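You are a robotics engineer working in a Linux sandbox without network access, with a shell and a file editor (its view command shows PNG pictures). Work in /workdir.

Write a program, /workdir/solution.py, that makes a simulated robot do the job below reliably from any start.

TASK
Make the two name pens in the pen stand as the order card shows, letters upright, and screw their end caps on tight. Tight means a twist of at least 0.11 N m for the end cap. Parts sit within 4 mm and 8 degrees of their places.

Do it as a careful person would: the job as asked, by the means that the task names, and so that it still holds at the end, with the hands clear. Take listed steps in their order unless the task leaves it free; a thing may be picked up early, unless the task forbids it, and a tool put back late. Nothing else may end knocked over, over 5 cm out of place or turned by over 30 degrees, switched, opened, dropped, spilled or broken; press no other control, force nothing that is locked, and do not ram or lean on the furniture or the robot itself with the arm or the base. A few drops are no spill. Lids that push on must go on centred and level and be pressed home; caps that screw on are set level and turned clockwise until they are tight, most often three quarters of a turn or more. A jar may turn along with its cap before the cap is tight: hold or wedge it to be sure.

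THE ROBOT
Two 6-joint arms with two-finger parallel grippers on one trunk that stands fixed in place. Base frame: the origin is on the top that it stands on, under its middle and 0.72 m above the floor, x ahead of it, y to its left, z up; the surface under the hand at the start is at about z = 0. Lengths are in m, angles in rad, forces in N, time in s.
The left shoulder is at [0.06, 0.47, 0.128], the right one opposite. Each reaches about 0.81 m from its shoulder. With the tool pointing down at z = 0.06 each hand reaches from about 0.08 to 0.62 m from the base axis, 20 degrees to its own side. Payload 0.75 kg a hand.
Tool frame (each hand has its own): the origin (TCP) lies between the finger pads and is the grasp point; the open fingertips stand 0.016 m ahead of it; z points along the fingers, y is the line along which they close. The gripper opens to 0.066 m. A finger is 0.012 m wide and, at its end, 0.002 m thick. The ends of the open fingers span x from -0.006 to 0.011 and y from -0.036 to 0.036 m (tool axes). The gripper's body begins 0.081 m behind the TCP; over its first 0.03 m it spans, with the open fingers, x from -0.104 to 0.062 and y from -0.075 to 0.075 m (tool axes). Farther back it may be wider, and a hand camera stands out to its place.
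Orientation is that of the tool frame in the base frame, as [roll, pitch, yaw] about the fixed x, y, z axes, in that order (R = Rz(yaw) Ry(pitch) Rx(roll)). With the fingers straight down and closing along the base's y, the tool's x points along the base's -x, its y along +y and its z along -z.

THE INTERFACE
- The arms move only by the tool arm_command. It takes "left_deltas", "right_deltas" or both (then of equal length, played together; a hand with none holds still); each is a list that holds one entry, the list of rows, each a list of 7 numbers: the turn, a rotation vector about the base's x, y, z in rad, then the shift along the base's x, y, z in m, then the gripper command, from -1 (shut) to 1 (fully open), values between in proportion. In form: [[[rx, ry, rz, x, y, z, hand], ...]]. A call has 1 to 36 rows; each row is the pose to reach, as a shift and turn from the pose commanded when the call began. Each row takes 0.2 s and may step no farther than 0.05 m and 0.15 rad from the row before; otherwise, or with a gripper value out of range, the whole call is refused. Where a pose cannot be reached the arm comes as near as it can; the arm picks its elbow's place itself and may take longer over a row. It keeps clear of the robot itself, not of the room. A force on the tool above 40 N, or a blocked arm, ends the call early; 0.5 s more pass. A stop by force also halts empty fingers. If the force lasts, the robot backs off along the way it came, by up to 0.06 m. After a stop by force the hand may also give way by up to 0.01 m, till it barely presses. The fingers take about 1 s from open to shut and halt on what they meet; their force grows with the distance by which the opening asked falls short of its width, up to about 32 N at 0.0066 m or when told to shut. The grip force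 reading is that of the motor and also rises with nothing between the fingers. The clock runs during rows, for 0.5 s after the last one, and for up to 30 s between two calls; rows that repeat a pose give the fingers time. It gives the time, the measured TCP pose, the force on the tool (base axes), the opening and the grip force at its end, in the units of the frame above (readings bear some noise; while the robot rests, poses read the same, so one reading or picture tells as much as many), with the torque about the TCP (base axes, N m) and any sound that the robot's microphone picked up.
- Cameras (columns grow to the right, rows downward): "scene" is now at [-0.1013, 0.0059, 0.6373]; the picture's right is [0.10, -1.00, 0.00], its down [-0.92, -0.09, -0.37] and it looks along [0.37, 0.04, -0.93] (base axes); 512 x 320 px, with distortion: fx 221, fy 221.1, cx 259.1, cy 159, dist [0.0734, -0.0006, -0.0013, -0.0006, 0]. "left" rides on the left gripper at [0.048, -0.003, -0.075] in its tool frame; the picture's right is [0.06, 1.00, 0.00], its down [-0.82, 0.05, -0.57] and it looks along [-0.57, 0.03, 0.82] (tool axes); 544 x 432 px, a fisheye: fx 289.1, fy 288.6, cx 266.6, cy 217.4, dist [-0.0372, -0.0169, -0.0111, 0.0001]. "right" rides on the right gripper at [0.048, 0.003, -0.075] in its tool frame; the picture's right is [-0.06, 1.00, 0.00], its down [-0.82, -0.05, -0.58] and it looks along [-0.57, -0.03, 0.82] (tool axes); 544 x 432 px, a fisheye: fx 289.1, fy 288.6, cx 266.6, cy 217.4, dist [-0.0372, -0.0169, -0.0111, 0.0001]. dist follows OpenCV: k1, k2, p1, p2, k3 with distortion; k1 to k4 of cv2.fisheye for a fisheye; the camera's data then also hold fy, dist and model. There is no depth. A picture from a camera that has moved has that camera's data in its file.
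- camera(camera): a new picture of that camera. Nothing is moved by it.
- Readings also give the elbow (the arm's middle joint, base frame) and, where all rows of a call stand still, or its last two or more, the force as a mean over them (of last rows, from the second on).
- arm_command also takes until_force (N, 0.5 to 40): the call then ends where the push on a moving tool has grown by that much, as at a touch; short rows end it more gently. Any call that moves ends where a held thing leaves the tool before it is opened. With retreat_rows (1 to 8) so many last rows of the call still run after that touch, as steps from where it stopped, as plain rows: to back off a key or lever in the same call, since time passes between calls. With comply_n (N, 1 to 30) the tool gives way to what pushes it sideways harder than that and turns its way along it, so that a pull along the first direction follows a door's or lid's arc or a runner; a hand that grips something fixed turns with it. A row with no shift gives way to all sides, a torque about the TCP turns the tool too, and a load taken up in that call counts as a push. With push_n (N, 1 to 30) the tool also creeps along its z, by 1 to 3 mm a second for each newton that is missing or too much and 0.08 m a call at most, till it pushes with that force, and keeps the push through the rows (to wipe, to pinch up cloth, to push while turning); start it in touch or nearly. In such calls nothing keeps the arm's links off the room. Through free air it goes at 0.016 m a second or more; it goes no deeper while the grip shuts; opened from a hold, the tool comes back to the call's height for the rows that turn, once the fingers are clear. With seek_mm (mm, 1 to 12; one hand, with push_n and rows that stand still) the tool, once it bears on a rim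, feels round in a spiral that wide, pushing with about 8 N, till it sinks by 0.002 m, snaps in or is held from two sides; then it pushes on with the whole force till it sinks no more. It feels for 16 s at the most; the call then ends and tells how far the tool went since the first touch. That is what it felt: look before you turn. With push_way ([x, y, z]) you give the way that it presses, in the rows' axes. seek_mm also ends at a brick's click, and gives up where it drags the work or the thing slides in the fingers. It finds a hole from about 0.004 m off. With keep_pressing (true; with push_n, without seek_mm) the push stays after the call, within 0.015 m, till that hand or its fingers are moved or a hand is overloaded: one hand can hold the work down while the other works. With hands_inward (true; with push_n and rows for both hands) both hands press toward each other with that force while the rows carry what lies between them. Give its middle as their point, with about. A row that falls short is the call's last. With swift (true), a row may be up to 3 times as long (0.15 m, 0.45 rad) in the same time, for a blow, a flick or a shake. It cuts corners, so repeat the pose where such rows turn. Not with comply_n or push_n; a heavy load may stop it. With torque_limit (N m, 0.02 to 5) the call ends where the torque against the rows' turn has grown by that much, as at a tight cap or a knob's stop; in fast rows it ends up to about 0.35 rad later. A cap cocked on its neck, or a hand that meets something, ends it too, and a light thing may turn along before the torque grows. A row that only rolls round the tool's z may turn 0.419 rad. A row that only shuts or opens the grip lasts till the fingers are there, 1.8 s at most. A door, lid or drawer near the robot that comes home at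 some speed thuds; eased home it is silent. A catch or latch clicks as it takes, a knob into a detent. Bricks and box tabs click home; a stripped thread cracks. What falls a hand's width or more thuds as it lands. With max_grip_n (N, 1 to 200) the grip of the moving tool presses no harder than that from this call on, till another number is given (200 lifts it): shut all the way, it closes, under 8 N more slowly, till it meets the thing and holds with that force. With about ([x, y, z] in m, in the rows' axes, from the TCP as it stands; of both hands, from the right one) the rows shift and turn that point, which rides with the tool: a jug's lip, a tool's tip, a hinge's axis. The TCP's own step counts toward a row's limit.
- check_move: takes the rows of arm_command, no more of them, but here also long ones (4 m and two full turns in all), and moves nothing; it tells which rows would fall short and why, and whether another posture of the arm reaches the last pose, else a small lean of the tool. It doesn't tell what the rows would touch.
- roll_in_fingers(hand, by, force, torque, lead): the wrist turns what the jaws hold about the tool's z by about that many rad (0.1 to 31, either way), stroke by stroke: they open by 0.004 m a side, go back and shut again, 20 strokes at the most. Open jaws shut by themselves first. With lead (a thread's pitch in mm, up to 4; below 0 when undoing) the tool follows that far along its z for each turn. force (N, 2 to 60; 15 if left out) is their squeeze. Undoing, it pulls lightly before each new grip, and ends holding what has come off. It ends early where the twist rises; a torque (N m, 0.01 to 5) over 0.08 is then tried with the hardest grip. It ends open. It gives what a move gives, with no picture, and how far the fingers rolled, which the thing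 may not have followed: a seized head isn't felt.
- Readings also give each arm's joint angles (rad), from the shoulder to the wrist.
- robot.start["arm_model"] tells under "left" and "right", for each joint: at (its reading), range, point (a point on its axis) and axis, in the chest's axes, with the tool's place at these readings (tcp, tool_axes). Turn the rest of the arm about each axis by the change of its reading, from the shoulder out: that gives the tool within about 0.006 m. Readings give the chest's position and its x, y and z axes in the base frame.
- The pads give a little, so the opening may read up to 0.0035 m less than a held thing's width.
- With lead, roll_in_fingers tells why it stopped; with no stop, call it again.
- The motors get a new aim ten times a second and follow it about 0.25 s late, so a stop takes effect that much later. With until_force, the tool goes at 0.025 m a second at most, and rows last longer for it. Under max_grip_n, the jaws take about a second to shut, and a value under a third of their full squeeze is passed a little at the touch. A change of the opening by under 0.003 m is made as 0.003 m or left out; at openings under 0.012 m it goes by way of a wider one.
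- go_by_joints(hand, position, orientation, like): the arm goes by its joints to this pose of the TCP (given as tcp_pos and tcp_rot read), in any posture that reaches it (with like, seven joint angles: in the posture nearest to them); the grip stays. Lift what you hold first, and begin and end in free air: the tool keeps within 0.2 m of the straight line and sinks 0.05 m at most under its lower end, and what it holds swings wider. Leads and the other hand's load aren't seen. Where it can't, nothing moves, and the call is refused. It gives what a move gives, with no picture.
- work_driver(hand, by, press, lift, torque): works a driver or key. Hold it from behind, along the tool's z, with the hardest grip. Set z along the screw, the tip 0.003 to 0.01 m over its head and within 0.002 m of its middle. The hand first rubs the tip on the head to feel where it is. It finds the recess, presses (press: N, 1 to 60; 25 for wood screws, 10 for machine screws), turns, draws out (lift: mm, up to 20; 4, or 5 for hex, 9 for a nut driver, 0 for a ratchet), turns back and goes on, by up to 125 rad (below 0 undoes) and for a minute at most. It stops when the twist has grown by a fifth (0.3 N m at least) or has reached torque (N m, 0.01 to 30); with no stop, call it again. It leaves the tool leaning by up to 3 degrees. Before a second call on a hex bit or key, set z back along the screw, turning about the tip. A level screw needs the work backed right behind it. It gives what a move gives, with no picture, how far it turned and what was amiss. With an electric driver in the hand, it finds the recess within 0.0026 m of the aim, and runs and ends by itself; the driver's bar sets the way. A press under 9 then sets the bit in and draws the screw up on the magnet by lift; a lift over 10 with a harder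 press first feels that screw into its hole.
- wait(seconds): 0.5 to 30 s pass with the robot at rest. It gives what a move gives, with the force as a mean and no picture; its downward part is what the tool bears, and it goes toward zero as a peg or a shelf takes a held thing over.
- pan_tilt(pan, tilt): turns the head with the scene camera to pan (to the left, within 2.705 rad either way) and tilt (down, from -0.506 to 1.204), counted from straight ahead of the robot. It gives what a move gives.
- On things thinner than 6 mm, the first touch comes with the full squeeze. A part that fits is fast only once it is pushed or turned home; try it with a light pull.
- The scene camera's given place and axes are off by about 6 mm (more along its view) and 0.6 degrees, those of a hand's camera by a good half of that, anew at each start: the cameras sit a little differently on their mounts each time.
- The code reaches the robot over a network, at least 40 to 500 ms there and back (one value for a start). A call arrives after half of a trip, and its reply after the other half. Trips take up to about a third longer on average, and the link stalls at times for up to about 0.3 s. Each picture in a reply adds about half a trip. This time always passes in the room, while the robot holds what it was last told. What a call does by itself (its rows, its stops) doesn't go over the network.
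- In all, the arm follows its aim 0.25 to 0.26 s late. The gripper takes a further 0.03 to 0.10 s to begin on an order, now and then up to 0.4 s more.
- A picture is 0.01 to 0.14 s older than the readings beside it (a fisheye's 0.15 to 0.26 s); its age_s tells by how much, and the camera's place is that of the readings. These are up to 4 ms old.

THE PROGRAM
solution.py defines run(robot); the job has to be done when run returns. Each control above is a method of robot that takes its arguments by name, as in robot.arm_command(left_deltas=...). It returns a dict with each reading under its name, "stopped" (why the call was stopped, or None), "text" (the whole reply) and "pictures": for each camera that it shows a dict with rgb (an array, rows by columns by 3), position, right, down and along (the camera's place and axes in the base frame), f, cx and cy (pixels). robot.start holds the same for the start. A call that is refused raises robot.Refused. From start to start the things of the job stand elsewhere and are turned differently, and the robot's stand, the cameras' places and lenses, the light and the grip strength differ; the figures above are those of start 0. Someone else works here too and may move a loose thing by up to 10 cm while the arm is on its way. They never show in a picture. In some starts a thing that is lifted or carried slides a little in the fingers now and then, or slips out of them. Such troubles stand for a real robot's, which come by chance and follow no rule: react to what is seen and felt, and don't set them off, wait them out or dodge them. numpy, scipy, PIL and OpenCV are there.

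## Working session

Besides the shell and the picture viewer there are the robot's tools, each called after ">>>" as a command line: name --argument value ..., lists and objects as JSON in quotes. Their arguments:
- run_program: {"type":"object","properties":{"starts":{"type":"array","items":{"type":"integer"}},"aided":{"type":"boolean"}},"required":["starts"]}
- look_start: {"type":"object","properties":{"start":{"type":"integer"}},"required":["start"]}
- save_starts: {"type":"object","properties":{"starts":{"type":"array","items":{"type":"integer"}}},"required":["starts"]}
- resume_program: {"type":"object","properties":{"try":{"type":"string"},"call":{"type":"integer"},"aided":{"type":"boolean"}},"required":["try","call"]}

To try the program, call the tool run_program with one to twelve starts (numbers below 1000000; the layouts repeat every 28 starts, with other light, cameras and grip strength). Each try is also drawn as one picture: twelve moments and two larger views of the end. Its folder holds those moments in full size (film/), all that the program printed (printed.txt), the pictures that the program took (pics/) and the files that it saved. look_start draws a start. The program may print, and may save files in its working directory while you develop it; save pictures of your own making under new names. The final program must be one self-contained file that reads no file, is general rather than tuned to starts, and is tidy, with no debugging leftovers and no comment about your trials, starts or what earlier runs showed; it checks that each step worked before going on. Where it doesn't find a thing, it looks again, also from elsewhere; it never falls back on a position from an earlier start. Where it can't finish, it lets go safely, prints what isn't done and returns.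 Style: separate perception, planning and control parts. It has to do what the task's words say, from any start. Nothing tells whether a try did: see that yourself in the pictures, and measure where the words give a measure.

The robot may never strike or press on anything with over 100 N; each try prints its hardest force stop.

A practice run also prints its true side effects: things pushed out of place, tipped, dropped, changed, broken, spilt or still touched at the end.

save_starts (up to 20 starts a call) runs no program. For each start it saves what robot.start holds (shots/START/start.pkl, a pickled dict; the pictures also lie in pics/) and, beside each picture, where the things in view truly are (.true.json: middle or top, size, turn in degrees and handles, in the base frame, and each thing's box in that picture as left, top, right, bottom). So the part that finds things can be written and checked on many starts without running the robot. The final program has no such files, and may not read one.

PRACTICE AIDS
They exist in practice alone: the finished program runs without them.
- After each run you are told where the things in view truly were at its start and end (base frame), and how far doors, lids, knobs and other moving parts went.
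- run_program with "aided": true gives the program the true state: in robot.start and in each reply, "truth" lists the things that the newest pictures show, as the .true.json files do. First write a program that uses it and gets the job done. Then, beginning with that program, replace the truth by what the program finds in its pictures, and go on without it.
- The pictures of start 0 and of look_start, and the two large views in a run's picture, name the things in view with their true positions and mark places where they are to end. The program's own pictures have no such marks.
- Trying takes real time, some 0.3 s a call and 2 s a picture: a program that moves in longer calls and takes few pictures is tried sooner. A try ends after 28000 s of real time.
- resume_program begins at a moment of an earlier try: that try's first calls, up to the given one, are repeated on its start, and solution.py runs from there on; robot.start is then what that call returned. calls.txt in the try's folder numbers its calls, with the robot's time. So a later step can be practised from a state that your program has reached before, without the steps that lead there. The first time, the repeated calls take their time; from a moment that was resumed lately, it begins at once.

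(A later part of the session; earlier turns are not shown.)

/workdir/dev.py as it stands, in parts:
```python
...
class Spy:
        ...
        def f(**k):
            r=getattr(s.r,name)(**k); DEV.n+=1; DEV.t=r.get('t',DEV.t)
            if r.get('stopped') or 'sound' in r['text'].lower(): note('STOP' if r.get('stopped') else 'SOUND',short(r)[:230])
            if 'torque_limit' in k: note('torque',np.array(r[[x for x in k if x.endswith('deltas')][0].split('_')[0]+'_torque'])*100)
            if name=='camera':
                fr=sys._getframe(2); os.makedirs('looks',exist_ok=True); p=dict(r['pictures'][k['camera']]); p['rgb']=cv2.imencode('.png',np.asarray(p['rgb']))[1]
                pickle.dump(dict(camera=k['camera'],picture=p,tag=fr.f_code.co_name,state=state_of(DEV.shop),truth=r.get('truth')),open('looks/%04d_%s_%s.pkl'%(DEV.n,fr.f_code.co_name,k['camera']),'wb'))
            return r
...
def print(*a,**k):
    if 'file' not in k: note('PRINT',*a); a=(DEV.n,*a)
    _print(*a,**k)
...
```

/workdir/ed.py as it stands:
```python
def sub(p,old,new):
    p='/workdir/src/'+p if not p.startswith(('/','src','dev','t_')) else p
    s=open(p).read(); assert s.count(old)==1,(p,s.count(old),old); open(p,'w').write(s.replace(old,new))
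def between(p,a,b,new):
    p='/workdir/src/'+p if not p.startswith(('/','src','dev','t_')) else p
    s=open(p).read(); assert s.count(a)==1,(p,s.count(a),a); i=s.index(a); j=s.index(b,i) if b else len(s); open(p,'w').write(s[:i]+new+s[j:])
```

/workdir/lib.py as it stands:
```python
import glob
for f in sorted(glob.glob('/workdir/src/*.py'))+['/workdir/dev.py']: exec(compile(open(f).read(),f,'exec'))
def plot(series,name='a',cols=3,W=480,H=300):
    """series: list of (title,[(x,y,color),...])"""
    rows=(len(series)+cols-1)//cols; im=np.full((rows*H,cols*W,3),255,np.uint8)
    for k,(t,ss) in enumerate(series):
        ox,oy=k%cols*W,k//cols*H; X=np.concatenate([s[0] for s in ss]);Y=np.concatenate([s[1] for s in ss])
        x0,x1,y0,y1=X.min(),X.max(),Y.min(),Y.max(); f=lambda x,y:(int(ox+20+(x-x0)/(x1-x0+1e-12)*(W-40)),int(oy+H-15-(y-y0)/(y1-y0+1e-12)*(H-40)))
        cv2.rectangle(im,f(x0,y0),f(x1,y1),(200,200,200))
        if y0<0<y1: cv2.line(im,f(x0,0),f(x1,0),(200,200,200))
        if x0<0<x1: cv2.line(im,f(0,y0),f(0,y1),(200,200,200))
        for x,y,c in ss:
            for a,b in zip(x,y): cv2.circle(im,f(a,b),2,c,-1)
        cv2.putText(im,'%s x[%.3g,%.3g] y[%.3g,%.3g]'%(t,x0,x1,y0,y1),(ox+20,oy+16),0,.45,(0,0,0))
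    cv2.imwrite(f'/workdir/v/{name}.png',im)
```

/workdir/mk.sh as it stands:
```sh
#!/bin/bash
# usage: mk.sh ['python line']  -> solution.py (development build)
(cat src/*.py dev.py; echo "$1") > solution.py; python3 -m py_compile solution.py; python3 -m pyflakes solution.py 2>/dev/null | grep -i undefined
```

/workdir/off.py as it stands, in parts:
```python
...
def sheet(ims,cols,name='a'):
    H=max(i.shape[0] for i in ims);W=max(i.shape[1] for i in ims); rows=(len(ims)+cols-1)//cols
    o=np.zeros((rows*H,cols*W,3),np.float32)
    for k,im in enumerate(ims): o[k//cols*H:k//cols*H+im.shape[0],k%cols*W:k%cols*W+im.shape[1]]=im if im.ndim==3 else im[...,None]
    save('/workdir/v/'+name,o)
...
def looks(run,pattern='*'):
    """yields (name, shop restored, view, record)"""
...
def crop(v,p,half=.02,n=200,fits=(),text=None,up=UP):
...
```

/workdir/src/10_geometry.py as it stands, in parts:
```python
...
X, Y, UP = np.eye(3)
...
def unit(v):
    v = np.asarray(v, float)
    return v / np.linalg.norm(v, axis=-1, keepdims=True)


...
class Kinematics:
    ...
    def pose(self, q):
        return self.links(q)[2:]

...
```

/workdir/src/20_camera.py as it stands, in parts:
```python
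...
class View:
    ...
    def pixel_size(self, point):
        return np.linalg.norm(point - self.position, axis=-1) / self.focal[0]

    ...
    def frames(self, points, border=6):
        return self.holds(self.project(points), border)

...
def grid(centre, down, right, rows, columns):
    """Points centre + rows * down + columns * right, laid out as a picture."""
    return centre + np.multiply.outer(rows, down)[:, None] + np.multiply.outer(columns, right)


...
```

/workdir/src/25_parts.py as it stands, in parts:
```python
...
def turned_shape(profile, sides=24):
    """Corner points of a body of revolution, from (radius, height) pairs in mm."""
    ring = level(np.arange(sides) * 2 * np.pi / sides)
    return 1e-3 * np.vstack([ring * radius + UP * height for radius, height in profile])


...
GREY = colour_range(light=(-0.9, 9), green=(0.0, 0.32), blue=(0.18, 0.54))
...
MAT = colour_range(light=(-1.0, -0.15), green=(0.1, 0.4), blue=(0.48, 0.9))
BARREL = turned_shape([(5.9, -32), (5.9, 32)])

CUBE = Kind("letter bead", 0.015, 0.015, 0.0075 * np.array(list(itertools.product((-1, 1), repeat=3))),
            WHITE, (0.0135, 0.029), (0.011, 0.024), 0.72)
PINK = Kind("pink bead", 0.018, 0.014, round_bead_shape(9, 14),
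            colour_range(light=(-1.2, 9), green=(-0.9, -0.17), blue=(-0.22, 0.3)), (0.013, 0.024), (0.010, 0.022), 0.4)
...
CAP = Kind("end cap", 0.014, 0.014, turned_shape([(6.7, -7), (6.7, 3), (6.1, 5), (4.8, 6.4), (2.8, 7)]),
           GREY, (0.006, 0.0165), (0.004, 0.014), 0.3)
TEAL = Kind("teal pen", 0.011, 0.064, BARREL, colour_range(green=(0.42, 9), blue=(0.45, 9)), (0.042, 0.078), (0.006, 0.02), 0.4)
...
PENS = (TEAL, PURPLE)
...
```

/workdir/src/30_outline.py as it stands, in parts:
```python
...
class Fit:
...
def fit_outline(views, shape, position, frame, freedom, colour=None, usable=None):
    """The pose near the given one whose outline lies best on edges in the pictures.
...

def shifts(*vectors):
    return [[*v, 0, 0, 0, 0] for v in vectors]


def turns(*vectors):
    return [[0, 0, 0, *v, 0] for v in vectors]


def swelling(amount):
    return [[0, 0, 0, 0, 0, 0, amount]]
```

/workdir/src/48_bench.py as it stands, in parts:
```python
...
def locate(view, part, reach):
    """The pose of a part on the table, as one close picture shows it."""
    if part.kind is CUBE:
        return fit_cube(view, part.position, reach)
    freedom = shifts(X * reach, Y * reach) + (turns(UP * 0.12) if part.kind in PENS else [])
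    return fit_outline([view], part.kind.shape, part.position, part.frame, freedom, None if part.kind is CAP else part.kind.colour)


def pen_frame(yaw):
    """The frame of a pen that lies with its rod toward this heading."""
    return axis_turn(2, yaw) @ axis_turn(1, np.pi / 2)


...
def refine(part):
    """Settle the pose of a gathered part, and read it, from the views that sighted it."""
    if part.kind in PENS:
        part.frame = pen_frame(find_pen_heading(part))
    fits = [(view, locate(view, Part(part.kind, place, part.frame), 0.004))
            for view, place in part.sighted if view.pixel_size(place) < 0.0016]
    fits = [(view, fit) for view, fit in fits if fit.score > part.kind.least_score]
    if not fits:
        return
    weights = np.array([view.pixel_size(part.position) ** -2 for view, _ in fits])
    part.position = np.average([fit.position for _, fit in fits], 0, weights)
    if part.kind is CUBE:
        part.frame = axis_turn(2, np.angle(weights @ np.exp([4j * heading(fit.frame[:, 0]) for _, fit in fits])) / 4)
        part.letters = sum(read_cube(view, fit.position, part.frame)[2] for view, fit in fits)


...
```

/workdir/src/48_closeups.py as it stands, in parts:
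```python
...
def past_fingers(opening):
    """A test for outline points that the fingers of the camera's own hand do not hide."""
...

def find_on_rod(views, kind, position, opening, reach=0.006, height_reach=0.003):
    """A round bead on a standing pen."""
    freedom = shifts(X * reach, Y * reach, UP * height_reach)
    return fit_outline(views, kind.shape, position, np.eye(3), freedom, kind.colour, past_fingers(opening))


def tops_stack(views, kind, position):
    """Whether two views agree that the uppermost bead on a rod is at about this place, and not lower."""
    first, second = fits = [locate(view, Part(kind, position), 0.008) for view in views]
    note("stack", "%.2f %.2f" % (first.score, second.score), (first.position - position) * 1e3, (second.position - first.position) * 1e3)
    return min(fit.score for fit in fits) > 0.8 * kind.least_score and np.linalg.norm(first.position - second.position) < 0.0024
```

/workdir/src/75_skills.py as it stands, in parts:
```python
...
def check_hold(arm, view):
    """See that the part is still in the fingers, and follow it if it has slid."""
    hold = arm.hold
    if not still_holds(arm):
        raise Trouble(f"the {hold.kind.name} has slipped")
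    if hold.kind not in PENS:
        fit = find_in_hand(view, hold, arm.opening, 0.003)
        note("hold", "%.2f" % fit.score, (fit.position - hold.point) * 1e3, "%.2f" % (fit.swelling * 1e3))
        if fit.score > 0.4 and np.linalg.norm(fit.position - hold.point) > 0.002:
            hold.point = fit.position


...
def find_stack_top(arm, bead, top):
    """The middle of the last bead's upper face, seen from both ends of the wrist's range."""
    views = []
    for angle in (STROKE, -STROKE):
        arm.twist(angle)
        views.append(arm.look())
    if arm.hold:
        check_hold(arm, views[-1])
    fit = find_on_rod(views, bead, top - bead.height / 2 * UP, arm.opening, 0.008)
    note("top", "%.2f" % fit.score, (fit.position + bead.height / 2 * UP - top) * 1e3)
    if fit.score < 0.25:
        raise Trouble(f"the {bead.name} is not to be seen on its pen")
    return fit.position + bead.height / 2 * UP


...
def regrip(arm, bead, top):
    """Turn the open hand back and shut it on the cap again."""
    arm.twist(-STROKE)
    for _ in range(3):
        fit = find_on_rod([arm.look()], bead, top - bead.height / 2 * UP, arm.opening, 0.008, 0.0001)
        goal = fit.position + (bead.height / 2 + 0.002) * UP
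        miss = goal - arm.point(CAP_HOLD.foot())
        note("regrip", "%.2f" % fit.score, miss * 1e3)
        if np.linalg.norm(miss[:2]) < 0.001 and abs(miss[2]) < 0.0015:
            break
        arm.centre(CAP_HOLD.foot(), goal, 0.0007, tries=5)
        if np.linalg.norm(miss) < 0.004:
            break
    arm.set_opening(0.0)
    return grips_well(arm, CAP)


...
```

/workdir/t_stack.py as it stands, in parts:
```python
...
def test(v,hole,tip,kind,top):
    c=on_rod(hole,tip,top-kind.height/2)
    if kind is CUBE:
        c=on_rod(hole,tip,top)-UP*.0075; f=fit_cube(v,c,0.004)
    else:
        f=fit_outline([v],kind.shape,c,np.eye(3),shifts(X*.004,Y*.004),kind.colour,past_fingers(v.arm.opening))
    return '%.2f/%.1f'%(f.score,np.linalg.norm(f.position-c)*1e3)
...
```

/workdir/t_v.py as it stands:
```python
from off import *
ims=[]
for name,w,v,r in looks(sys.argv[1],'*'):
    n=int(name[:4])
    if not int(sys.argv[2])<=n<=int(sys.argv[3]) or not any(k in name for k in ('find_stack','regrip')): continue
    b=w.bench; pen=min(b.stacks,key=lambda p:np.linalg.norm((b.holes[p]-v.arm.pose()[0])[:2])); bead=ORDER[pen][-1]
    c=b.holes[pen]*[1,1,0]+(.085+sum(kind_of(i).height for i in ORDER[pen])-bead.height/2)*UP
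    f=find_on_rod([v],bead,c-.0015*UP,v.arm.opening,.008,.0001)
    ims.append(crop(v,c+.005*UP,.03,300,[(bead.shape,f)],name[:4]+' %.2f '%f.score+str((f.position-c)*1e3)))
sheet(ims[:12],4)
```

View /workdir/v/a.png

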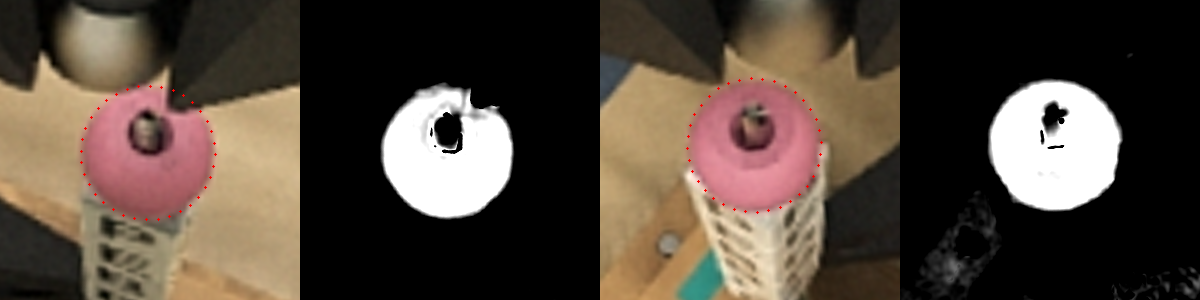

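```bash
cd /workdir && python3 - <<'E'
from ed import *
sub('30_outline.py','''def shifts(*vectors):''','''def search_outline(views, shape, position, reach, rise=0.0, colour=None, usable=None):
    """Fit a small upright thing that may be off by about its own size, from a grid of guesses."""
    def fit(guess, sideways):
        return fit_outline(views, shape, guess, np.eye(3), shifts(X * sideways, Y * sideways, UP * rise), colour, usable)

    steps = np.array([-0.65, 0, 0.65]) * reach
    fits = [fit(guess, 0.45 * reach) for guess in grid(position, X, Y, steps, steps).reshape(-1, 3)]
    return fit(max(fits, key=lambda fit: fit.score - 0.02 * np.linalg.norm(fit.position - position) / reach).position, 0.001)


def shifts(*vectors):''')
between('48_bench.py','''    freedom = shifts(X * reach, Y * reach) + (turns''','''def pen_frame''','''    if part.kind in PENS:
        return fit_outline([view], BARREL, part.position, part.frame, shifts(X * reach, Y * reach) + turns(UP * 0.12), part.kind.colour)
    fit = search_outline([view], part.kind.shape, part.position, reach, 0.0, None if part.kind is CAP else part.kind.colour)
    return Fit(fit.position, part.frame, fit.score)


''')
between('48_closeups.py','def find_on_rod','def tops_stack','''def find_on_rod(views, kind, position, opening, rise=0.0):
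    """A round bead on a standing pen."""
    return search_outline(views, kind.shape, position, 0.009, rise, kind.colour, past_fingers(opening))


''')
sub('75_skills.py','arm.opening, 0.008)','arm.opening, 0.003)')
sub('75_skills.py','arm.opening, 0.008, 0.0001)','arm.opening)')
sub('t_v.py',',.008,.0001)',')')
E
cat > t.py <<'E'
from off import *
ims=[]
for run in ['048_start2','042_start2']:
  for name,w,v,r in looks(run,'*inspect*'):
    b=w.bench; a=v.arm; p=min(b.parts,key=lambda p:np.linalg.norm((p.position-a.pose()[0])[:2]))
    if p.kind is not CAP: continue
    t=time.time(); f=locate(v,p,.008); t=time.time()-t
    print(name,'%.2f'%f.score,f.position*1e3,'%.2f'%t); ims.append(crop(v,p.position,.018,200,[(CAP.shape,f)],'%.2f'%f.score))
sheet(ims,6)
vs=[v for name,w,v,r in looks('048_start2','*find_stack*')]
c=w.bench.holes[TEAL]*[1,1,0]+.182*UP; f=find_on_rod(vs,PINK,c,.0122,.003); print(f.score,(f.position-c)*1e3)
E
python3 t.py
```

```text
0 0331_inspect_right 0.50 [ 179.3 -312.     7. ] 0.10
0 0333_inspect_right 0.46 [ 179.3 -312.2    7. ] 0.10
0 0337_inspect_right 0.49 [ 179.9 -311.8    7. ] 0.11
0 0353_inspect_left 0.39 [142.   77.8   7. ] 0.10
0 0355_inspect_left 0.38 [142.1  78.4   7. ] 0.10
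0 0359_inspect_left 0.44 [141.4  78.2   7. ] 0.11
0 0329_inspect_right 0.30 [ 112.8 -266.3    7. ] 0.10
0 0331_inspect_right 0.39 [ 111.7 -270.5    7. ] 0.10
0 0335_inspect_right 0.40 [ 110.4 -270.4    7. ] 0.11
0 0348_inspect_left 0.40 [160.3  -3.7   7. ] 0.10
0 0350_inspect_left 0.43 [160.7  -4.    7. ] 0.10
0 0355_inspect_left 0.54 [160.3  -5.    7. ] 0.10
0 0.5666569912609184 [-5.8  5.6 -1.1]
```

View /workdir/v/a.png

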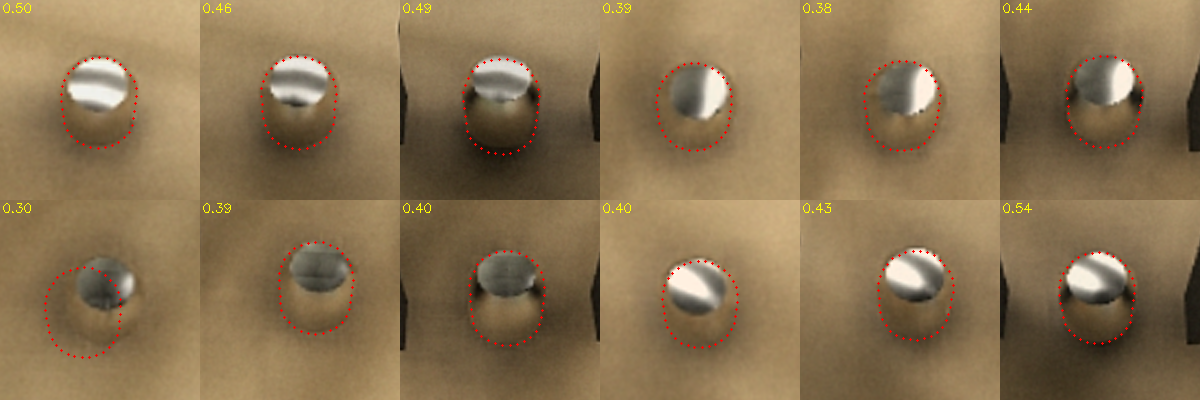

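```bash
cd /workdir && cat > t.py <<'E'
from off import *
ims=[]
DOME=turned_shape([(5.5,5.8),(4.8,6.4),(2.8,7)])
for run in ['048_start2','042_start2']:
  for name,w,v,r in looks(run,'*inspect*'):
    b=w.bench; a=v.arm; p=min(b.parts,key=lambda p:np.linalg.norm((p.position-a.pose()[0])[:2]))
    if p.kind is not CAP: continue
    g=locate(v,p,.008); f=search_outline([v],DOME,p.position,.008,0,GREY)
    s=fit_outline([v],DOME,f.position,np.eye(3),shifts(X*.001,Y*.001)+swelling(.001),GREY)
    d=unit((p.position-v.position)*[1,1,0])
    print(name,'%.2f %.2f'%(g.score,f.score),f.position*1e3,'along %.1f'%((f.position-g.position)@d*1e3),'%.2f %.2f'%(s.score,s.swelling*1e3)); ims.append(crop(v,p.position,.018,200,[(DOME,f)],'%.2f'%f.score))
  n=0
  for name,w,v,r in looks(run,'*tour*'):
    for p in [np.array([.105,-.269,.007])]:
        if v.frames(p) and v.pixel_size(p)<.0013 and n<12:
            f=search_outline([v],DOME,p,.008,0,GREY); n+=1; print(name,'%.2f'%f.score,f.position*1e3); ims.append(crop(v,p,.018,200,[(DOME,f)],'%.2f'%f.score))
sheet(ims,6)
E
python3 t.py
```

```text
0 0331_inspect_right 0.50 0.63 [ 178.9 -312.1    7. ] along 0.4 0.70 -0.29
0 0333_inspect_right 0.46 0.57 [ 178.8 -312.4    7. ] along 0.6 0.72 -0.38
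0 0337_inspect_right 0.49 0.51 [ 178.8 -312.1    7. ] along 1.2 0.70 -0.41
0 0353_inspect_left 0.39 0.50 [141.4  77.1   7. ] along 0.5 0.63 -0.47
0 0355_inspect_left 0.38 0.40 [142.2  77.7   7. ] along 0.8 0.60 -0.46
0 0359_inspect_left 0.44 0.46 [141.7  77.    7. ] along 1.2 0.65 -0.40
0 0329_inspect_right 0.30 0.35 [ 110.9 -271.1    7. ] along 3.3 0.58 -0.45
0 0331_inspect_right 0.39 0.37 [ 111.6 -271.2    7. ] along 0.6 0.56 -0.38
0 0335_inspect_right 0.40 0.41 [ 110.7 -270.8    7. ] along 0.5 0.63 -0.44
0 0348_inspect_left 0.40 0.53 [159.8  -4.8   7. ] along 1.1 0.67 -0.47
0 0350_inspect_left 0.43 0.49 [160.   -4.7   7. ] along 1.0 0.70 -0.67
0 0355_inspect_left 0.54 0.49 [160.2  -4.8   7. ] along -0.0 0.66 -0.40
0 0044_tour_right 0.18 [ 106.1 -278.9    7. ]
0 0049_tour_right 0.04 [ 105.1 -273.9    7. ]
0 0051_tour_right 0.67 [  94.5 -280.7    7. ]
0 0053_tour_right 0.08 [ 111.  -274.8    7. ]
0 0055_tour_right 0.03 [ 104.8 -268.5    7. ]
```

View /workdir/v/a.png

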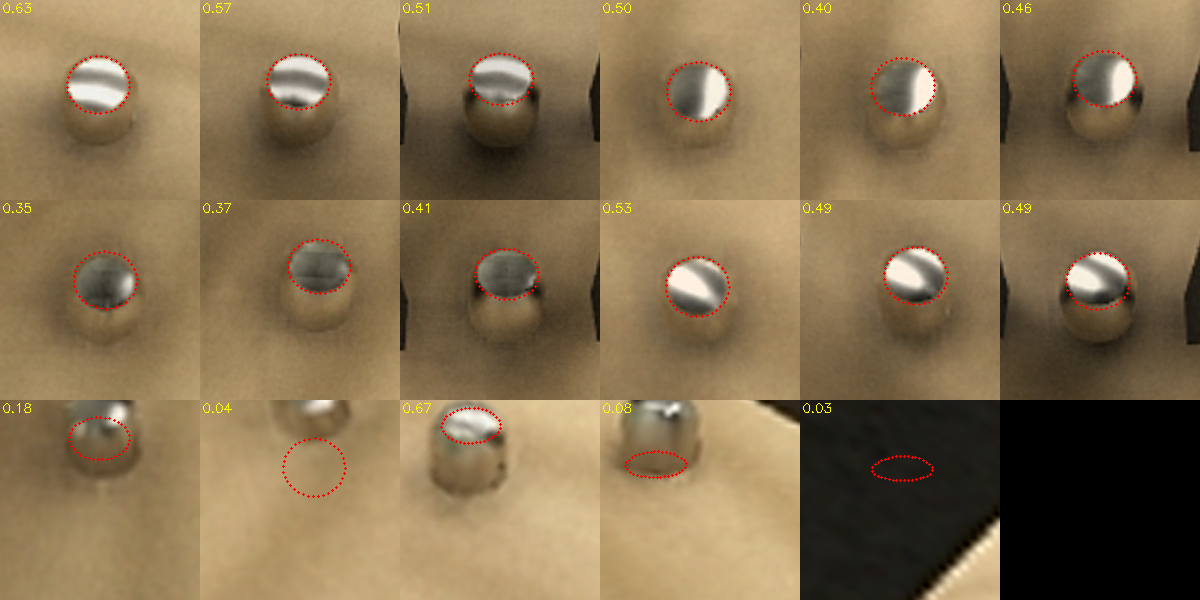

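```bash
cd /workdir && python3 - <<'E'
from ed import *
sub('25_parts.py','''BARREL = turned_shape([(5.9, -32), (5.9, 32)])
''','''BARREL = turned_shape([(5.9, -32), (5.9, 32)])
CAP_TOP = turned_shape([(5.1, 6.6), (2.8, 7.1)])    # the cap's sides mirror the table
''')
sub('25_parts.py','(0.004, 0.014), 0.3)','(0.004, 0.014), 0.35)')
sub('48_bench.py','''search_outline([view], part.kind.shape, part.position, reach, 0.0, None if part.kind is CAP else part.kind.colour)''','''search_outline([view], CAP_TOP if part.kind is CAP else part.kind.shape, part.position, reach, 0.0, part.kind.colour)''')
E
./mk.sh ''
```

```text
(no output)
```

>>> run_program --starts '[28,29,31,32,35,53]'

```text
start 28: the program ran to its end; ended at 1524 s after 993 calls; force stops 0; side effects: none; picture: runs/049_start28/film.png
truly, at the start (base frame, m): teal pen middle [0.368, -0.226, 0.006], turned 173.0 degrees; letter bead middle [0.049, 0.136, 0.008], turned 105.0 degrees; letter bead middle [0.133, 0.189, 0.008], turned -135.0 degrees; letter bead middle [0.295, 0.088, 0.008], turned -47.0 degrees; letter bead middle [0.175, -0.178, 0.008], turned -177.0 degrees; letter bead middle [0.401, 0.13, 0.008], turned -148.0 degrees; letter bead middle [0.347, 0.007, 0.008], turned 174.0 degrees; pink round bead middle [0.201, -0.214, 0.007], turned 149.0 degrees; purple pen middle [0.273, -0.285, 0.006], turned -179.0 degrees; yellow round bead middle [0.308, -0.123, 0.011], turned -80.0 degrees; letter bead middle [0.323, 0.271, 0.008], turned -86.0 degrees; letter bead middle [0.051, 0.262, 0.008], turned -26.0 degrees; letter bead middle [0.301, 0.178, 0.008], turned -137.0 degrees; letter bead middle [0.182, 0.117, 0.008], turned 99.0 degrees; yellow round bead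 middle [-0.058, -0.122, 0.011], turned 151.0 degrees; end cap middle [0.039, -0.21, 0.007], turned -137.0 degrees
truly, at the end (base frame, m): teal pen middle [0.22, -0.003, 0.099], turned -80.0 degrees; letter bead middle [0.22, -0.003, 0.091], turned 170.0 degrees; letter bead middle [0.22, -0.002, 0.106], turned 80.0 degrees; letter bead middle [0.221, -0.002, 0.121], turned -13.0 degrees; letter bead middle [0.22, -0.001, 0.136], turned -18.0 degrees; letter bead middle [0.221, -0.001, 0.151], turned 73.0 degrees; letter bead middle [0.221, -0.001, 0.166], turned 163.0 degrees; pink round bead middle [0.221, 0.0, 0.181], turned -34.0 degrees; purple pen middle [0.22, -0.097, 0.099], turned -64.0 degrees; yellow round bead middle [0.219, -0.1, 0.177], turned -130.0 degrees; yellow round bead middle [0.22, -0.097, 0.095], turned -155.0 degrees; end cap middle [0.219, -0.1, 0.196], turned -73.0 degrees; succulent middle [0.62, 0.53, 0.053], turned -90.0 degrees; sticky notes middle [0.62, -0.61, 0.005], turned -73.0 degrees
344 Trouble with the purple pen: the bead does not go onto its rod
992 calls 992 t 1523.8 real 1900

start 29: the program ran to its end; ended at 1550 s after 764 calls; force stops 0; side effects: none; picture: runs/049_start29/film.png
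truly, at the start (base frame, m): teal pen middle [0.244, -0.199, 0.006], turned -158.0 degrees; letter bead middle [0.21, -0.037, 0.008], turned -32.0 degrees; letter bead middle [0.387, 0.169, 0.008], turned -5.0 degrees; letter bead middle [0.224, 0.273, 0.008], turned -66.0 degrees; letter bead middle [0.187, 0.24, 0.008], turned -58.0 degrees; letter bead middle [0.107, 0.281, 0.008], turned 12.0 degrees; letter bead middle [0.302, 0.225, 0.008], turned 51.0 degrees; pink round bead middle [0.372, -0.062, 0.007], turned -135.0 degrees; purple pen middle [0.349, -0.314, 0.006], turned -162.0 degrees; yellow round bead middle [0.13, -0.085, 0.011], turned 174.0 degrees; letter bead middle [0.39, 0.004, 0.008], turned -59.0 degrees; letter bead middle [0.112, 0.019, 0.008], turned 10.0 degrees; letter bead middle [0.104, 0.199, 0.008], turned 16.0 degrees; letter bead middle [0.092, -0.041, 0.008], turned -58.0 degrees; yellow round bead middle [0.528, -0.238, 0.011], turned -158.0 degrees; end cap middle [0.088, -0.252, 0.007], turned -42.0 degrees
truly, at the end (base frame, m): teal pen middle [0.268, 0.045, 0.099], turned 155.0 degrees; letter bead middle [0.267, 0.045, 0.152], turned 0.0 degrees; letter bead middle [0.269, 0.045, 0.107], turned -95.0 degrees; letter bead middle [0.268, 0.045, 0.122], turned -1.0 degrees; letter bead middle [0.268, 0.044, 0.092], turned -93.0 degrees; letter bead middle [0.302, 0.225, 0.008], turned 51.0 degrees; pink round bead middle [0.372, -0.062, 0.007], turned -135.0 degrees; purple pen middle [0.27, -0.045, 0.099], turned 134.0 degrees; yellow round bead middle [0.132, -0.088, 0.011], turned -173.0 degrees; letter bead middle [0.39, 0.004, 0.008], turned -59.0 degrees; letter bead middle [0.112, 0.019, 0.008], turned 10.0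 degrees; letter bead middle [0.104, 0.199, 0.008], turned 16.0 degrees; letter bead middle [0.092, -0.041, 0.008], turned -58.0 degrees; yellow round bead middle [0.528, -0.238, 0.011], turned -158.0 degrees; end cap middle [0.088, -0.252, 0.007], turned -42.0 degrees; end cap middle [0.179, -0.387, 0.007], turned 121.0 degrees
123 Trouble with the purple pen: the fingers missed the yellow bead
135 Trouble with the purple pen: the fingers missed the yellow bead
147 Trouble with the purple pen: the fingers missed the yellow bead
159 Trouble with the purple pen: the fingers missed the yellow bead
172 Trouble with the purple pen: the fingers missed the yellow bead
185 Trouble with the purple pen: the fingers missed the yellow bead
234 Trouble with the teal pen: the bead does not fit over its rod as it is held
309 Trouble with the teal pen: the letter bead is not where it was
366 Trouble with the teal pen: the bead does not fit over its rod as it is held
447 Trouble with the teal pen: the letter bead is not where it was
561 Trouble with the teal pen: no letter bead E is to be found
595 Trouble with the teal pen: the letter bead is not where it was
687 Trouble with the teal pen: the letter bead is not where it was
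725 Trouble with the teal pen: the letter bead is not where it was
760 Trouble with the teal pen: no hand can bring the letter bead E to its place
762 Not done on the teal pen: letter bead E, letter bead P, pink bead, end cap, tightening the cap
762 Not done on the purple pen: yellow bead, letter bead T, letter bead O, letter bead O, letter bead S, yellow bead, end cap, tightening the cap
763 calls 763 t 1548.7 real 1228

start 31: the program ran to its end; ended at 1897 s after 1011 calls; force stops 0; side effects: none; picture: runs/049_start31/film.png
truly, at the start (base frame, m): teal pen middle [0.16, -0.124, 0.006], turned 158.0 degrees; letter bead middle [0.197, 0.517, 0.008], turned 28.0 degrees; letter bead middle [0.366, 0.292, 0.008], turned 151.0 degrees; letter bead middle [0.416, 0.495, 0.008], turned 88.0 degrees; letter bead middle [0.329, 0.127, 0.008], turned -16.0 degrees; letter bead middle [0.106, 0.342, 0.008], turned 19.0 degrees; letter bead middle [0.131, 0.044, 0.008], turned 68.0 degrees; pink round bead middle [0.031, -0.211, 0.007], turned 7.0 degrees; purple pen middle [0.282, -0.136, 0.006], turned 173.0 degrees; yellow round bead middle [0.196, -0.281, 0.011], turned -52.0 degrees; letter bead middle [0.324, 0.288, 0.008], turned 96.0 degrees; letter bead middle [0.105, 0.09, 0.008], turned 17.0 degrees; letter bead middle [0.071, 0.285, 0.008], turned -16.0 degrees; letter bead middle [0.289, 0.11, 0.008], turned -54.0 degrees; yellow round bead middle [0.055, -0.071, 0.011], turned -103.0 degrees; end cap middle [0.152, -0.286, 0.007], turned -67.0 degrees
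truly, at the end (base frame, m): teal pen middle [0.22, 0.146, 0.099], turned -124.0 degrees; letter bead middle [0.219, 0.145, 0.091], turned 63.0 degrees; letter bead middle [0.22, 0.145, 0.106], turned 58.0 degrees; letter bead middle [0.22, 0.146, 0.121], turned 60.0 degrees; letter bead middle [0.219, 0.146, 0.136], turned -30.0 degrees; letter bead middle [0.22, 0.145, 0.151], turned -121.0 degrees; letter bead middle [0.22, 0.146, 0.166], turned 149.0 degrees; pink round bead middle [0.22, 0.146, 0.181], turned -145.0 degrees; purple pen middle [0.222, 0.052, 0.099], turned -75.0 degrees; yellow round bead middle [0.222, 0.053, 0.095], turned -165.0 degrees; letter bead middle [0.223, 0.051, 0.128], turned -90.0 degrees; letter bead middle [0.222, 0.05, 0.158], turned 90.0 degrees; yellow round bead middle [0.055, -0.071, 0.011], turned -103.0 degrees; end cap middle [0.152, -0.286, 0.007], turned -67.0 degrees; end cap middle [0.219, 0.146, 0.196], turned 126.0 degrees; order card middle [0.532, 0.193, 0.133], turned -99.0 degrees
730 Trouble with the purple pen: the letter bead is not where it was
771 Trouble with the purple pen: the letter bead is not where it was
864 Trouble with the purple pen: the letter bead is not where it was
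903 Trouble with the purple pen: the letter bead is not where it was
942 Trouble with the purple pen: the letter bead is not where it was
1006 Trouble with the purple pen: the letter bead is not where it was
1009 Not done on the purple pen: letter bead S, yellow bead, end cap, tightening the cap
1010 calls 1010 t 1896.4 real 1766

start 32: the program ran to its end; ended at 1113 s after 838 calls; force stops 0; side effects: none; picture: runs/049_start32/film.png
truly, at the start (base frame, m): teal pen middle [0.248, -0.245, 0.006], turned 170.0 degrees; letter bead middle [0.121, 0.101, 0.008], turned 24.0 degrees; letter bead middle [0.393, 0.076, 0.008], turned -20.0 degrees; letter bead middle [0.012, 0.178, 0.008], turned 119.0 degrees; letter bead middle [0.116, 0.044, 0.008], turned 71.0 degrees; letter bead middle [0.216, 0.448, 0.008], turned 130.0 degrees; letter bead middle [0.398, -0.174, 0.008], turned -142.0 degrees; pink round bead middle [0.257, 0.132, 0.007], turned -130.0 degrees; purple pen middle [0.332, -0.265, 0.006], turned 171.0 degrees; yellow round bead middle [0.377, 0.024, 0.011], turned 40.0 degrees; letter bead middle [0.313, 0.354, 0.008], turned -69.0 degrees; letter bead middle [0.182, 0.334, 0.008], turned 176.0 degrees; letter bead middle [0.305, 0.229, 0.008], turned 179.0 degrees; letter bead middle [0.461, 0.115, 0.008], turned -110.0 degrees; yellow round bead middle [0.427, -0.24, 0.011], turned 167.0 degrees; end cap middle [0.164, -0.065, 0.007], turned -82.0 degrees
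truly, at the end (base frame, m): teal pen middle [0.269, 0.043, 0.099], turned 130.0 degrees; letter bead middle [0.269, 0.044, 0.091], turned 56.0 degrees; letter bead middle [0.269, 0.043, 0.106], turned -34.0 degrees; letter bead middle [0.268, 0.043, 0.136], turned -30.0 degrees; letter bead middle [0.268, 0.043, 0.121], turned 145.0 degrees; letter bead middle [0.268, 0.043, 0.151], turned -29.0 degrees; letter bead middle [0.268, 0.043, 0.166], turned -28.0 degrees; pink round bead middle [0.268, 0.042, 0.181], turned -89.0 degrees; purple pen middle [0.271, -0.047, 0.099], turned -73.0 degrees; yellow round bead middle [0.27, -0.047, 0.095], turned 70.0 degrees; letter bead middle [0.27, -0.047, 0.114], turned 84.0 degrees; letter bead middle [0.271, -0.049, 0.143], turned -90.0 degrees; letter bead middle [0.27, -0.048, 0.128], turned -1.0 degrees; letter bead middle [0.271, -0.049, 0.158], turned -180.0 degrees; yellow round bead middle [0.426, -0.239, 0.011], turned 158.0 degrees; end cap middle [0.267, 0.042, 0.196], turned 85.0 degrees
334 Trouble with the purple pen: the fingers missed the yellow bead
346 Trouble with the purple pen: the fingers missed the yellow bead
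358 Trouble with the purple pen: the fingers missed the yellow bead
370 Trouble with the purple pen: the fingers missed the yellow bead
382 Trouble with the purple pen: the fingers missed the yellow bead
394 Trouble with the purple pen: the fingers missed the yellow bead
836 Not done on the purple pen: yellow bead, end cap, tightening the cap
837 calls 837 t 1113.1 real 1253

start 35: the program ran to its end; ended at 800 s after 585 calls; force stops 0; side effects: none; picture: runs/049_start35/film.png
truly, at the start (base frame, m): teal pen middle [0.306, -0.164, 0.006], turned -179.0 degrees; letter bead middle [0.375, 0.207, 0.008], turned -78.0 degrees; letter bead middle [0.198, 0.241, 0.008], turned -144.0 degrees; letter bead middle [0.203, 0.353, 0.008], turned -101.0 degrees; letter bead middle [0.163, 0.395, 0.008], turned -119.0 degrees; letter bead middle [0.39, 0.254, 0.008], turned 63.0 degrees; letter bead middle [0.177, 0.025, 0.008], turned -164.0 degrees; pink round bead middle [0.382, 0.027, 0.007], turned 150.0 degrees; purple pen middle [0.388, -0.241, 0.006], turned -159.0 degrees; yellow round bead middle [0.042, -0.157, 0.011], turned -137.0 degrees; letter bead middle [0.269, 0.393, 0.008], turned 18.0 degrees; letter bead middle [0.391, 0.422, 0.008], turned -35.0 degrees; letter bead middle [0.32, 0.215, 0.008], turned -156.0 degrees; letter bead middle [0.186, 0.089, 0.008], turned 139.0 degrees; yellow round bead middle [0.064, -0.06, 0.011], turned -161.0 degrees; end cap middle [0.25, -0.071, 0.007], turned -155.0 degrees
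truly, at the end (base frame, m): teal pen middle [0.271, 0.093, 0.099], turned 177.0 degrees; letter bead middle [0.271, 0.093, 0.091], turned 97.0 degrees; purple pen middle [0.27, 0.005, 0.099], turned 150.0 degrees; yellow round bead middle [0.043, -0.152, 0.011], turned -143.0 degrees; yellow round bead middle [0.064, -0.06, 0.011], turned -161.0 degrees; end cap middle [0.241, -0.26, 0.007], turned 50.0 degrees
518 Trouble with the purple pen: the fingers missed the yellow bead
530 Trouble with the purple pen: the fingers missed the yellow bead
542 Trouble with the purple pen: the fingers missed the yellow bead
554 Trouble with the purple pen: the fingers missed the yellow bead
566 Trouble with the purple pen: the fingers missed the yellow bead
578 Trouble with the purple pen: the fingers missed the yellow bead
582 Not done on the purple pen: yellow bead, letter bead T, letter bead O, letter bead O, letter bead S, yellow bead, end cap, tightening the cap
583 calls 583 t 799.5 real 973

start 53: the program ran to its end; ended at 921 s after 563 calls; force stops 0; side effects: none; picture: runs/049_start53/film.png
truly, at the start (base frame, m): teal pen middle [0.305, -0.296, 0.006], turned -177.0 degrees; letter bead middle [0.001, 0.085, 0.008], turned -168.0 degrees; letter bead middle [0.295, 0.326, 0.008], turned -172.0 degrees; letter bead middle [0.407, 0.22, 0.008], turned -82.0 degrees; letter bead middle [0.028, -0.092, 0.008], turned 32.0 degrees; letter bead middle [0.153, 0.22, 0.008], turned 84.0 degrees; letter bead middle [0.235, 0.057, 0.008], turned -128.0 degrees; pink round bead middle [0.283, -0.161, 0.007], turned -101.0 degrees; purple pen middle [0.21, -0.372, 0.006], turned -158.0 degrees; yellow round bead middle [0.151, -0.2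, 0.011], turned 105.0 degrees; letter bead middle [0.097, -0.021, 0.008], turned -28.0 degrees; letter bead middle [0.141, 0.122, 0.008], turned 5.0 degrees; letter bead middle [0.278, -0.051, 0.008], turned 88.0 degrees; letter bead middle [0.281, 0.107, 0.008], turned 140.0 degrees; yellow round bead middle [0.215, -0.006, 0.011], turned 28.0 degrees; end cap middle [0.114, -0.25, 0.007], turned -85.0 degrees
truly, at the end (base frame, m): teal pen middle [0.17, -0.001, 0.099], turned -60.0 degrees; letter bead middle [0.001, 0.085, 0.008], turned -168.0 degrees; letter bead middle [0.17, -0.001, 0.106], turned -3.0 degrees; letter bead middle [0.036, -0.072, 0.008], turned -26.0 degrees; letter bead middle [0.17, 0.0, 0.121], turned 0.0 degrees; letter bead middle [0.17, -0.002, 0.091], turned -175.0 degrees; letter bead middle [0.235, 0.057, 0.008], turned -128.0 degrees; pink round bead middle [0.283, -0.161, 0.007], turned -101.0 degrees; purple pen middle [0.17, -0.095, 0.099], turned 15.0 degrees; yellow round bead middle [0.153, -0.198, 0.011], turned 98.0 degrees; letter bead middle [0.219, -0.223, 0.008], turned 57.0 degrees; letter bead middle [0.134, -0.311, 0.008], turned 25.0 degrees; letter bead middle [0.278, -0.051, 0.008], turned 88.0 degrees; letter bead middle [0.281, 0.107, 0.008], turned 140.0 degrees; yellow round bead middle [0.215, -0.006, 0.011], turned 28.0 degrees; end cap middle [0.114, -0.25, 0.007], turned -85.0 degrees
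179 Trouble with the purple pen: the fingers missed the yellow bead
194 Trouble with the purple pen: the fingers missed the yellow bead
206 Trouble with the purple pen: the fingers missed the yellow bead
218 Trouble with the purple pen: the fingers missed the yellow bead
229 Trouble with the purple pen: the yellow bead is not where it was
252 Trouble with the purple pen: the fingers missed the yellow bead
392 Trouble with the teal pen: the letter bead is not where it was
444 Trouble with the teal pen: the letter bead is not where it was
489 Trouble with the teal pen: the letter bead is not where it was
504 Trouble with the teal pen: the letter bead is not where it was
518 Trouble with the teal pen: the letter bead is not where it was
531 Trouble with the teal pen: the letter bead is not where it was
545 Trouble with the teal pen: the letter bead is not where it was
558 Trouble with the teal pen: the letter bead is not where it was
561 Not done on the teal pen: letter bead B, letter bead E, letter bead P, pink bead, end cap, tightening the cap
561 Not done on the purple pen: yellow bead, letter bead T, letter bead O, letter bead O, letter bead S, yellow bead, end cap, tightening the cap
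562 calls 562 t 920.8 real 839
```

```bash
cd /workdir; grep -h "grip 0.02" runs/049*/log.txt | awk '{print $3}' | sort | uniq -c; for s in 28 29 31 32 35 53; do echo == $s; grep -E "PRINT|STOP|SOUND|=====" runs/049_start$s/log.txt | grep -v "torque grew" | awk '{ if ($2=="=====") printf "%s:%s ", $1,$(NF-2); else print "\n  " substr($0,1,150)}' | grep -v "missed the yellow" | grep -v "^$"; done
```

```text
      1 0.0220
      1 0.0221
      5 0.0223
     16 0.0224
      1 0.0238
      3 0.0241
== 28
84:17 84:pen 115:bead 151:T 187:O 222:O 
  344 PRINT Trouble with the purple pen: the bead does not go onto its rod
354:O 398:S 431:bead 461:cap 571:pen 607:E 644:L 675:B 708:B 741:E 779:P 841:bead 875:cap 
  992 PRINT calls 992 t 1523.8 real 1900
== 29
79:17 79:pen 111:bead 
125:bead 
137:bead 
149:bead 
161:bead 
174:bead 
187:pen 220:E 
  234 PRINT Trouble with the teal pen: the bead does not fit over its rod as it is held
243:E 276:L 306:B 
  309 PRINT Trouble with the teal pen: the letter bead is not where it was
319:B 354:B 
  366 PRINT Trouble with the teal pen: the bead does not fit over its rod as it is held
375:B 406:E 
  447 PRINT Trouble with the teal pen: the letter bead is not where it was
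508:E 
  561 PRINT Trouble with the teal pen: no letter bead E is to be found
561:E 
  595 PRINT Trouble with the teal pen: the letter bead is not where it was
658:E 
  687 PRINT Trouble with the teal pen: the letter bead is not where it was
722:E 
  725 PRINT Trouble with the teal pen: the letter bead is not where it was
760:E 
  760 PRINT Trouble with the teal pen: no hand can bring the letter bead E to its place
  762 PRINT Not done on the teal pen: letter bead E, letter bead P, pink bead, end cap, tightening the cap
  762 PRINT Not done on the purple pen: yellow bead, letter bead T, letter bead O, letter bead O, letter bead S, yellow bead, end cap, tightening the ca
  763 PRINT calls 763 t 1548.7 real 1228
== 31
82:17 82:pen 114:E 168:L 207:B 243:B 274:E 331:P 363:bead 403:cap 515:pen 550:bead 585:T 622:O 657:O 689:S 
  730 PRINT Trouble with the purple pen: the letter bead is not where it was
767:S 
  771 PRINT Trouble with the purple pen: the letter bead is not where it was
834:S 
  864 PRINT Trouble with the purple pen: the letter bead is not where it was
900:S 
  903 PRINT Trouble with the purple pen: the letter bead is not where it was
939:S 
  942 PRINT Trouble with the purple pen: the letter bead is not where it was
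1003:S 
  1006 PRINT Trouble with the purple pen: the letter bead is not where it was
  1009 PRINT Not done on the purple pen: letter bead S, yellow bead, end cap, tightening the cap
  1010 PRINT calls 1010 t 1896.4 real 1766
== 32
82:17 82:pen 132:bead 174:T 208:O 247:O 291:S 322:bead 
336:bead 
348:bead 
360:bead 
372:bead 
384:bead 
396:pen 448:E 492:L 529:B 560:B 595:E 626:P 686:bead 722:cap 
  836 PRINT Not done on the purple pen: yellow bead, end cap, tightening the cap
  837 PRINT calls 837 t 1113.1 real 1253
== 35
83:17 83:pen 122:E 155:L 185:B 216:B 269:E 301:P 333:bead 365:cap 468:pen 505:bead 
520:bead 
532:bead 
544:bead 
556:bead 
568:bead 
  582 PRINT Not done on the purple pen: yellow bead, letter bead T, letter bead O, letter bead O, letter bead S, yellow bead, end cap, tightening the ca
  583 PRINT calls 583 t 799.5 real 973
== 53
84:17 130:pen 165:bead 
181:bead 
196:bead 
208:bead 
220:bead 
  229 PRINT Trouble with the purple pen: the yellow bead is not where it was
241:bead 
254:pen 286:E 320:L 352:B 
  392 PRINT Trouble with the teal pen: the letter bead is not where it was
404:B 
  444 PRINT Trouble with the teal pen: the letter bead is not where it was
455:B 485:B 
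  489 PRINT Trouble with the teal pen: the letter bead is not where it was
500:B 
  504 PRINT Trouble with the teal pen: the letter bead is not where it was
514:B 
  518 PRINT Trouble with the teal pen: the letter bead is not where it was
528:B 
  531 PRINT Trouble with the teal pen: the letter bead is not where it was
541:B 
  545 PRINT Trouble with the teal pen: the letter bead is not where it was
555:B 
  558 PRINT Trouble with the teal pen: the letter bead is not where it was
  561 PRINT Not done on the teal pen: letter bead B, letter bead E, letter bead P, pink bead, end cap, tightening the cap
  561 PRINT Not done on the purple pen: yellow bead, letter bead T, letter bead O, letter bead O, letter bead S, yellow bead, end cap, tightening the ca
  562 PRINT calls 562 t 920.8 real 839
```

```bash
cd /workdir && cat runs/049*/log.txt | awk '$2=="inspect"{k=$3} $2=="grip"{print k,$3}' | sort | uniq -c | tr '\n' ';'; echo; for s in 29 31 53; do echo == $s; grep -B3 "not where\|does not fit" runs/049_start$s/log.txt | grep -v "^--\|=====" | cut -c1-110; done
```

```text
      3 end 0.0122;      1 end 0.0123;      1 end 0.0130;      1 letter 0.0137;     11 letter 0.0139;     29 letter 0.0140;     12 letter 0.0141;      1 pink 0.0151;      1 pink 0.0159;      2 pink 0.0161;      5 purple 0.0115;      1 purple 0.0116;      1 purple 0.0117;      4 teal 0.0115;      1 teal 0.0116;      1 teal 0.0117;      1 yellow 0.0220;      1 yellow 0.0221;      5 yellow 0.0223;     16 yellow 0.0224;      1 yellow 0.0238;      3 yellow 0.0241;
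== 29
231 inspect letter bead 0.88 [-0.1  0.3  0. ] 3.6
232 grip 0.0139 [0.5 0.1 0.3]
234 hold 0.62 [-0.4  0.3 -0.2] -0.45
234 PRINT Trouble with the teal pen: the bead does not fit over its rod as it is held
306 plan letter bead B left 1.0 [0.186, 0.244, 0.007] True
309 inspect letter bead 0.19 [ 5.3 -4.   0. ] 0.0
309 PRINT Trouble with the teal pen: the letter bead is not where it was
363 inspect letter bead 0.87 [ 0.3 -0.   0. ] 3.6
364 grip 0.0139 [-0.5 -0.   0.4]
366 hold 0.66 [-0.5 -0.1 -0.3] -0.46
366 PRINT Trouble with the teal pen: the bead does not fit over its rod as it is held
439 stack 0.62 0.50 [-4.4 -0.3  0. ] [-0.4  0.7  0. ]
443 stack 0.52 0.60 [-4.8  0.3  0. ] [ 0.3 -0.5  0. ]
447 stack 0.61 0.49 [-4.5 -0.   0. ] [-0.3  0.2  0. ]
447 PRINT Trouble with the teal pen: the letter bead is not where it was
592 plan letter bead E left 1.2 [0.369, 0.201, 0.008] True
595 inspect letter bead 0.48 [-1.9 -0.   0. ] 0.0
595 PRINT Trouble with the teal pen: the letter bead is not where it was
684 plan letter bead E left 1.0 [0.006, 0.251, 0.008] True
687 inspect letter bead 0.54 [0.9 0.9 0. ] -0.0
687 PRINT Trouble with the teal pen: the letter bead is not where it was
722 plan letter bead E left 1.1 [0.224, 0.37, 0.007] True
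725 inspect letter bead 0.42 [-8.  -2.9  0. ] 0.0
725 PRINT Trouble with the teal pen: the letter bead is not where it was
== 31
722 stack 0.58 0.54 [ 0.5 -5.5  0. ] [-0.1  0.4  0. ]
726 stack 0.54 0.61 [ 0.6 -4.7  0. ] [ 0.4 -0.7  0. ]
730 stack 0.60 0.53 [ 0.7 -5.3  0. ] [0.1 0.4 0. ]
730 PRINT Trouble with the purple pen: the letter bead is not where it was
767 plan letter bead S left 1.1 [0.304, 0.268, 0.008] True
771 inspect letter bead 0.16 [3.2 7.8 0. ] 0.1
771 PRINT Trouble with the purple pen: the letter bead is not where it was
861 plan letter bead S left 1.2 [0.24, 0.298, 0.008] True
864 inspect letter bead 0.10 [6.2 8.  0. ] 0.0
864 PRINT Trouble with the purple pen: the letter bead is not where it was
900 plan letter bead S left 1.1 [0.314, 0.266, 0.008] True
903 inspect letter bead 0.27 [8. 8. 0.] 0.0
903 PRINT Trouble with the purple pen: the letter bead is not where it was
939 plan letter bead S left 1.1 [0.073, 0.092, 0.008] True
942 inspect letter bead 0.49 [8.  2.8 0. ] -0.0
942 PRINT Trouble with the purple pen: the letter bead is not where it was
1003 plan letter bead S right 3.2 [0.124, -0.348, 0.008] False
1006 inspect letter bead 0.52 [-6.9 -4.8  0. ] -0.0
1006 PRINT Trouble with the purple pen: the letter bead is not where it was
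== 53
223 inspect yellow bead 0.57 [ 0.1 -0.3  0. ] 0
225 inspect yellow bead 0.54 [0. 0. 0.] 0
229 inspect yellow bead 0.37 [-0.1  0.1  0. ] 0
229 PRINT Trouble with the purple pen: the yellow bead is not where it was
384 stack 0.42 0.45 [-3.  8.  0.] [5.4 0.  0. ]
388 stack 0.42 0.42 [2.6 8.  0. ] [-5.2  0.   0. ]
392 stack 0.45 0.45 [-2.9  8.   0. ] [5.6 0.  0. ]
392 PRINT Trouble with the teal pen: the letter bead is not where it was
436 stack 0.50 0.52 [-3.4  8.   0. ] [5.3 0.  0. ]
440 stack 0.52 0.46 [1.7 8.  0. ] [-5.  0.  0.]
444 stack 0.52 0.51 [-3.1  8.   0. ] [4.9 0.  0. ]
444 PRINT Trouble with the teal pen: the letter bead is not where it was
485 plan letter bead B right 4.9 [0.034, -0.074, 0.008] False
489 inspect letter bead 0.75 [0.4 0.6 0. ] -0.0
489 PRINT Trouble with the teal pen: the letter bead is not where it was
500 plan letter bead B right 4.9 [0.035, -0.075, 0.008] False
504 inspect letter bead 0.71 [-0.3  1.7  0. ] -0.0
504 PRINT Trouble with the teal pen: the letter bead is not where it was
514 plan letter bead B right 4.8 [0.034, -0.076, 0.007] False
518 inspect letter bead 0.71 [0.4 2.6 0. ] -0.0
518 PRINT Trouble with the teal pen: the letter bead is not where it was
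528 plan letter bead B right 4.6 [0.033, -0.078, 0.008] False
531 inspect letter bead 0.72 [1.9 4.9 0. ] -0.0
531 PRINT Trouble with the teal pen: the letter bead is not where it was
541 plan letter bead B right 4.7 [0.033, -0.076, 0.008] False
545 inspect letter bead 0.71 [2.  3.1 0. ] -0.0
545 PRINT Trouble with the teal pen: the letter bead is not where it was
555 plan letter bead B right 2.7 [0.035, -0.074, 0.007] True
558 inspect letter bead 0.60 [-0.2  0.5  0. ] 0.0
558 PRINT Trouble with the teal pen: the letter bead is not where it was
```

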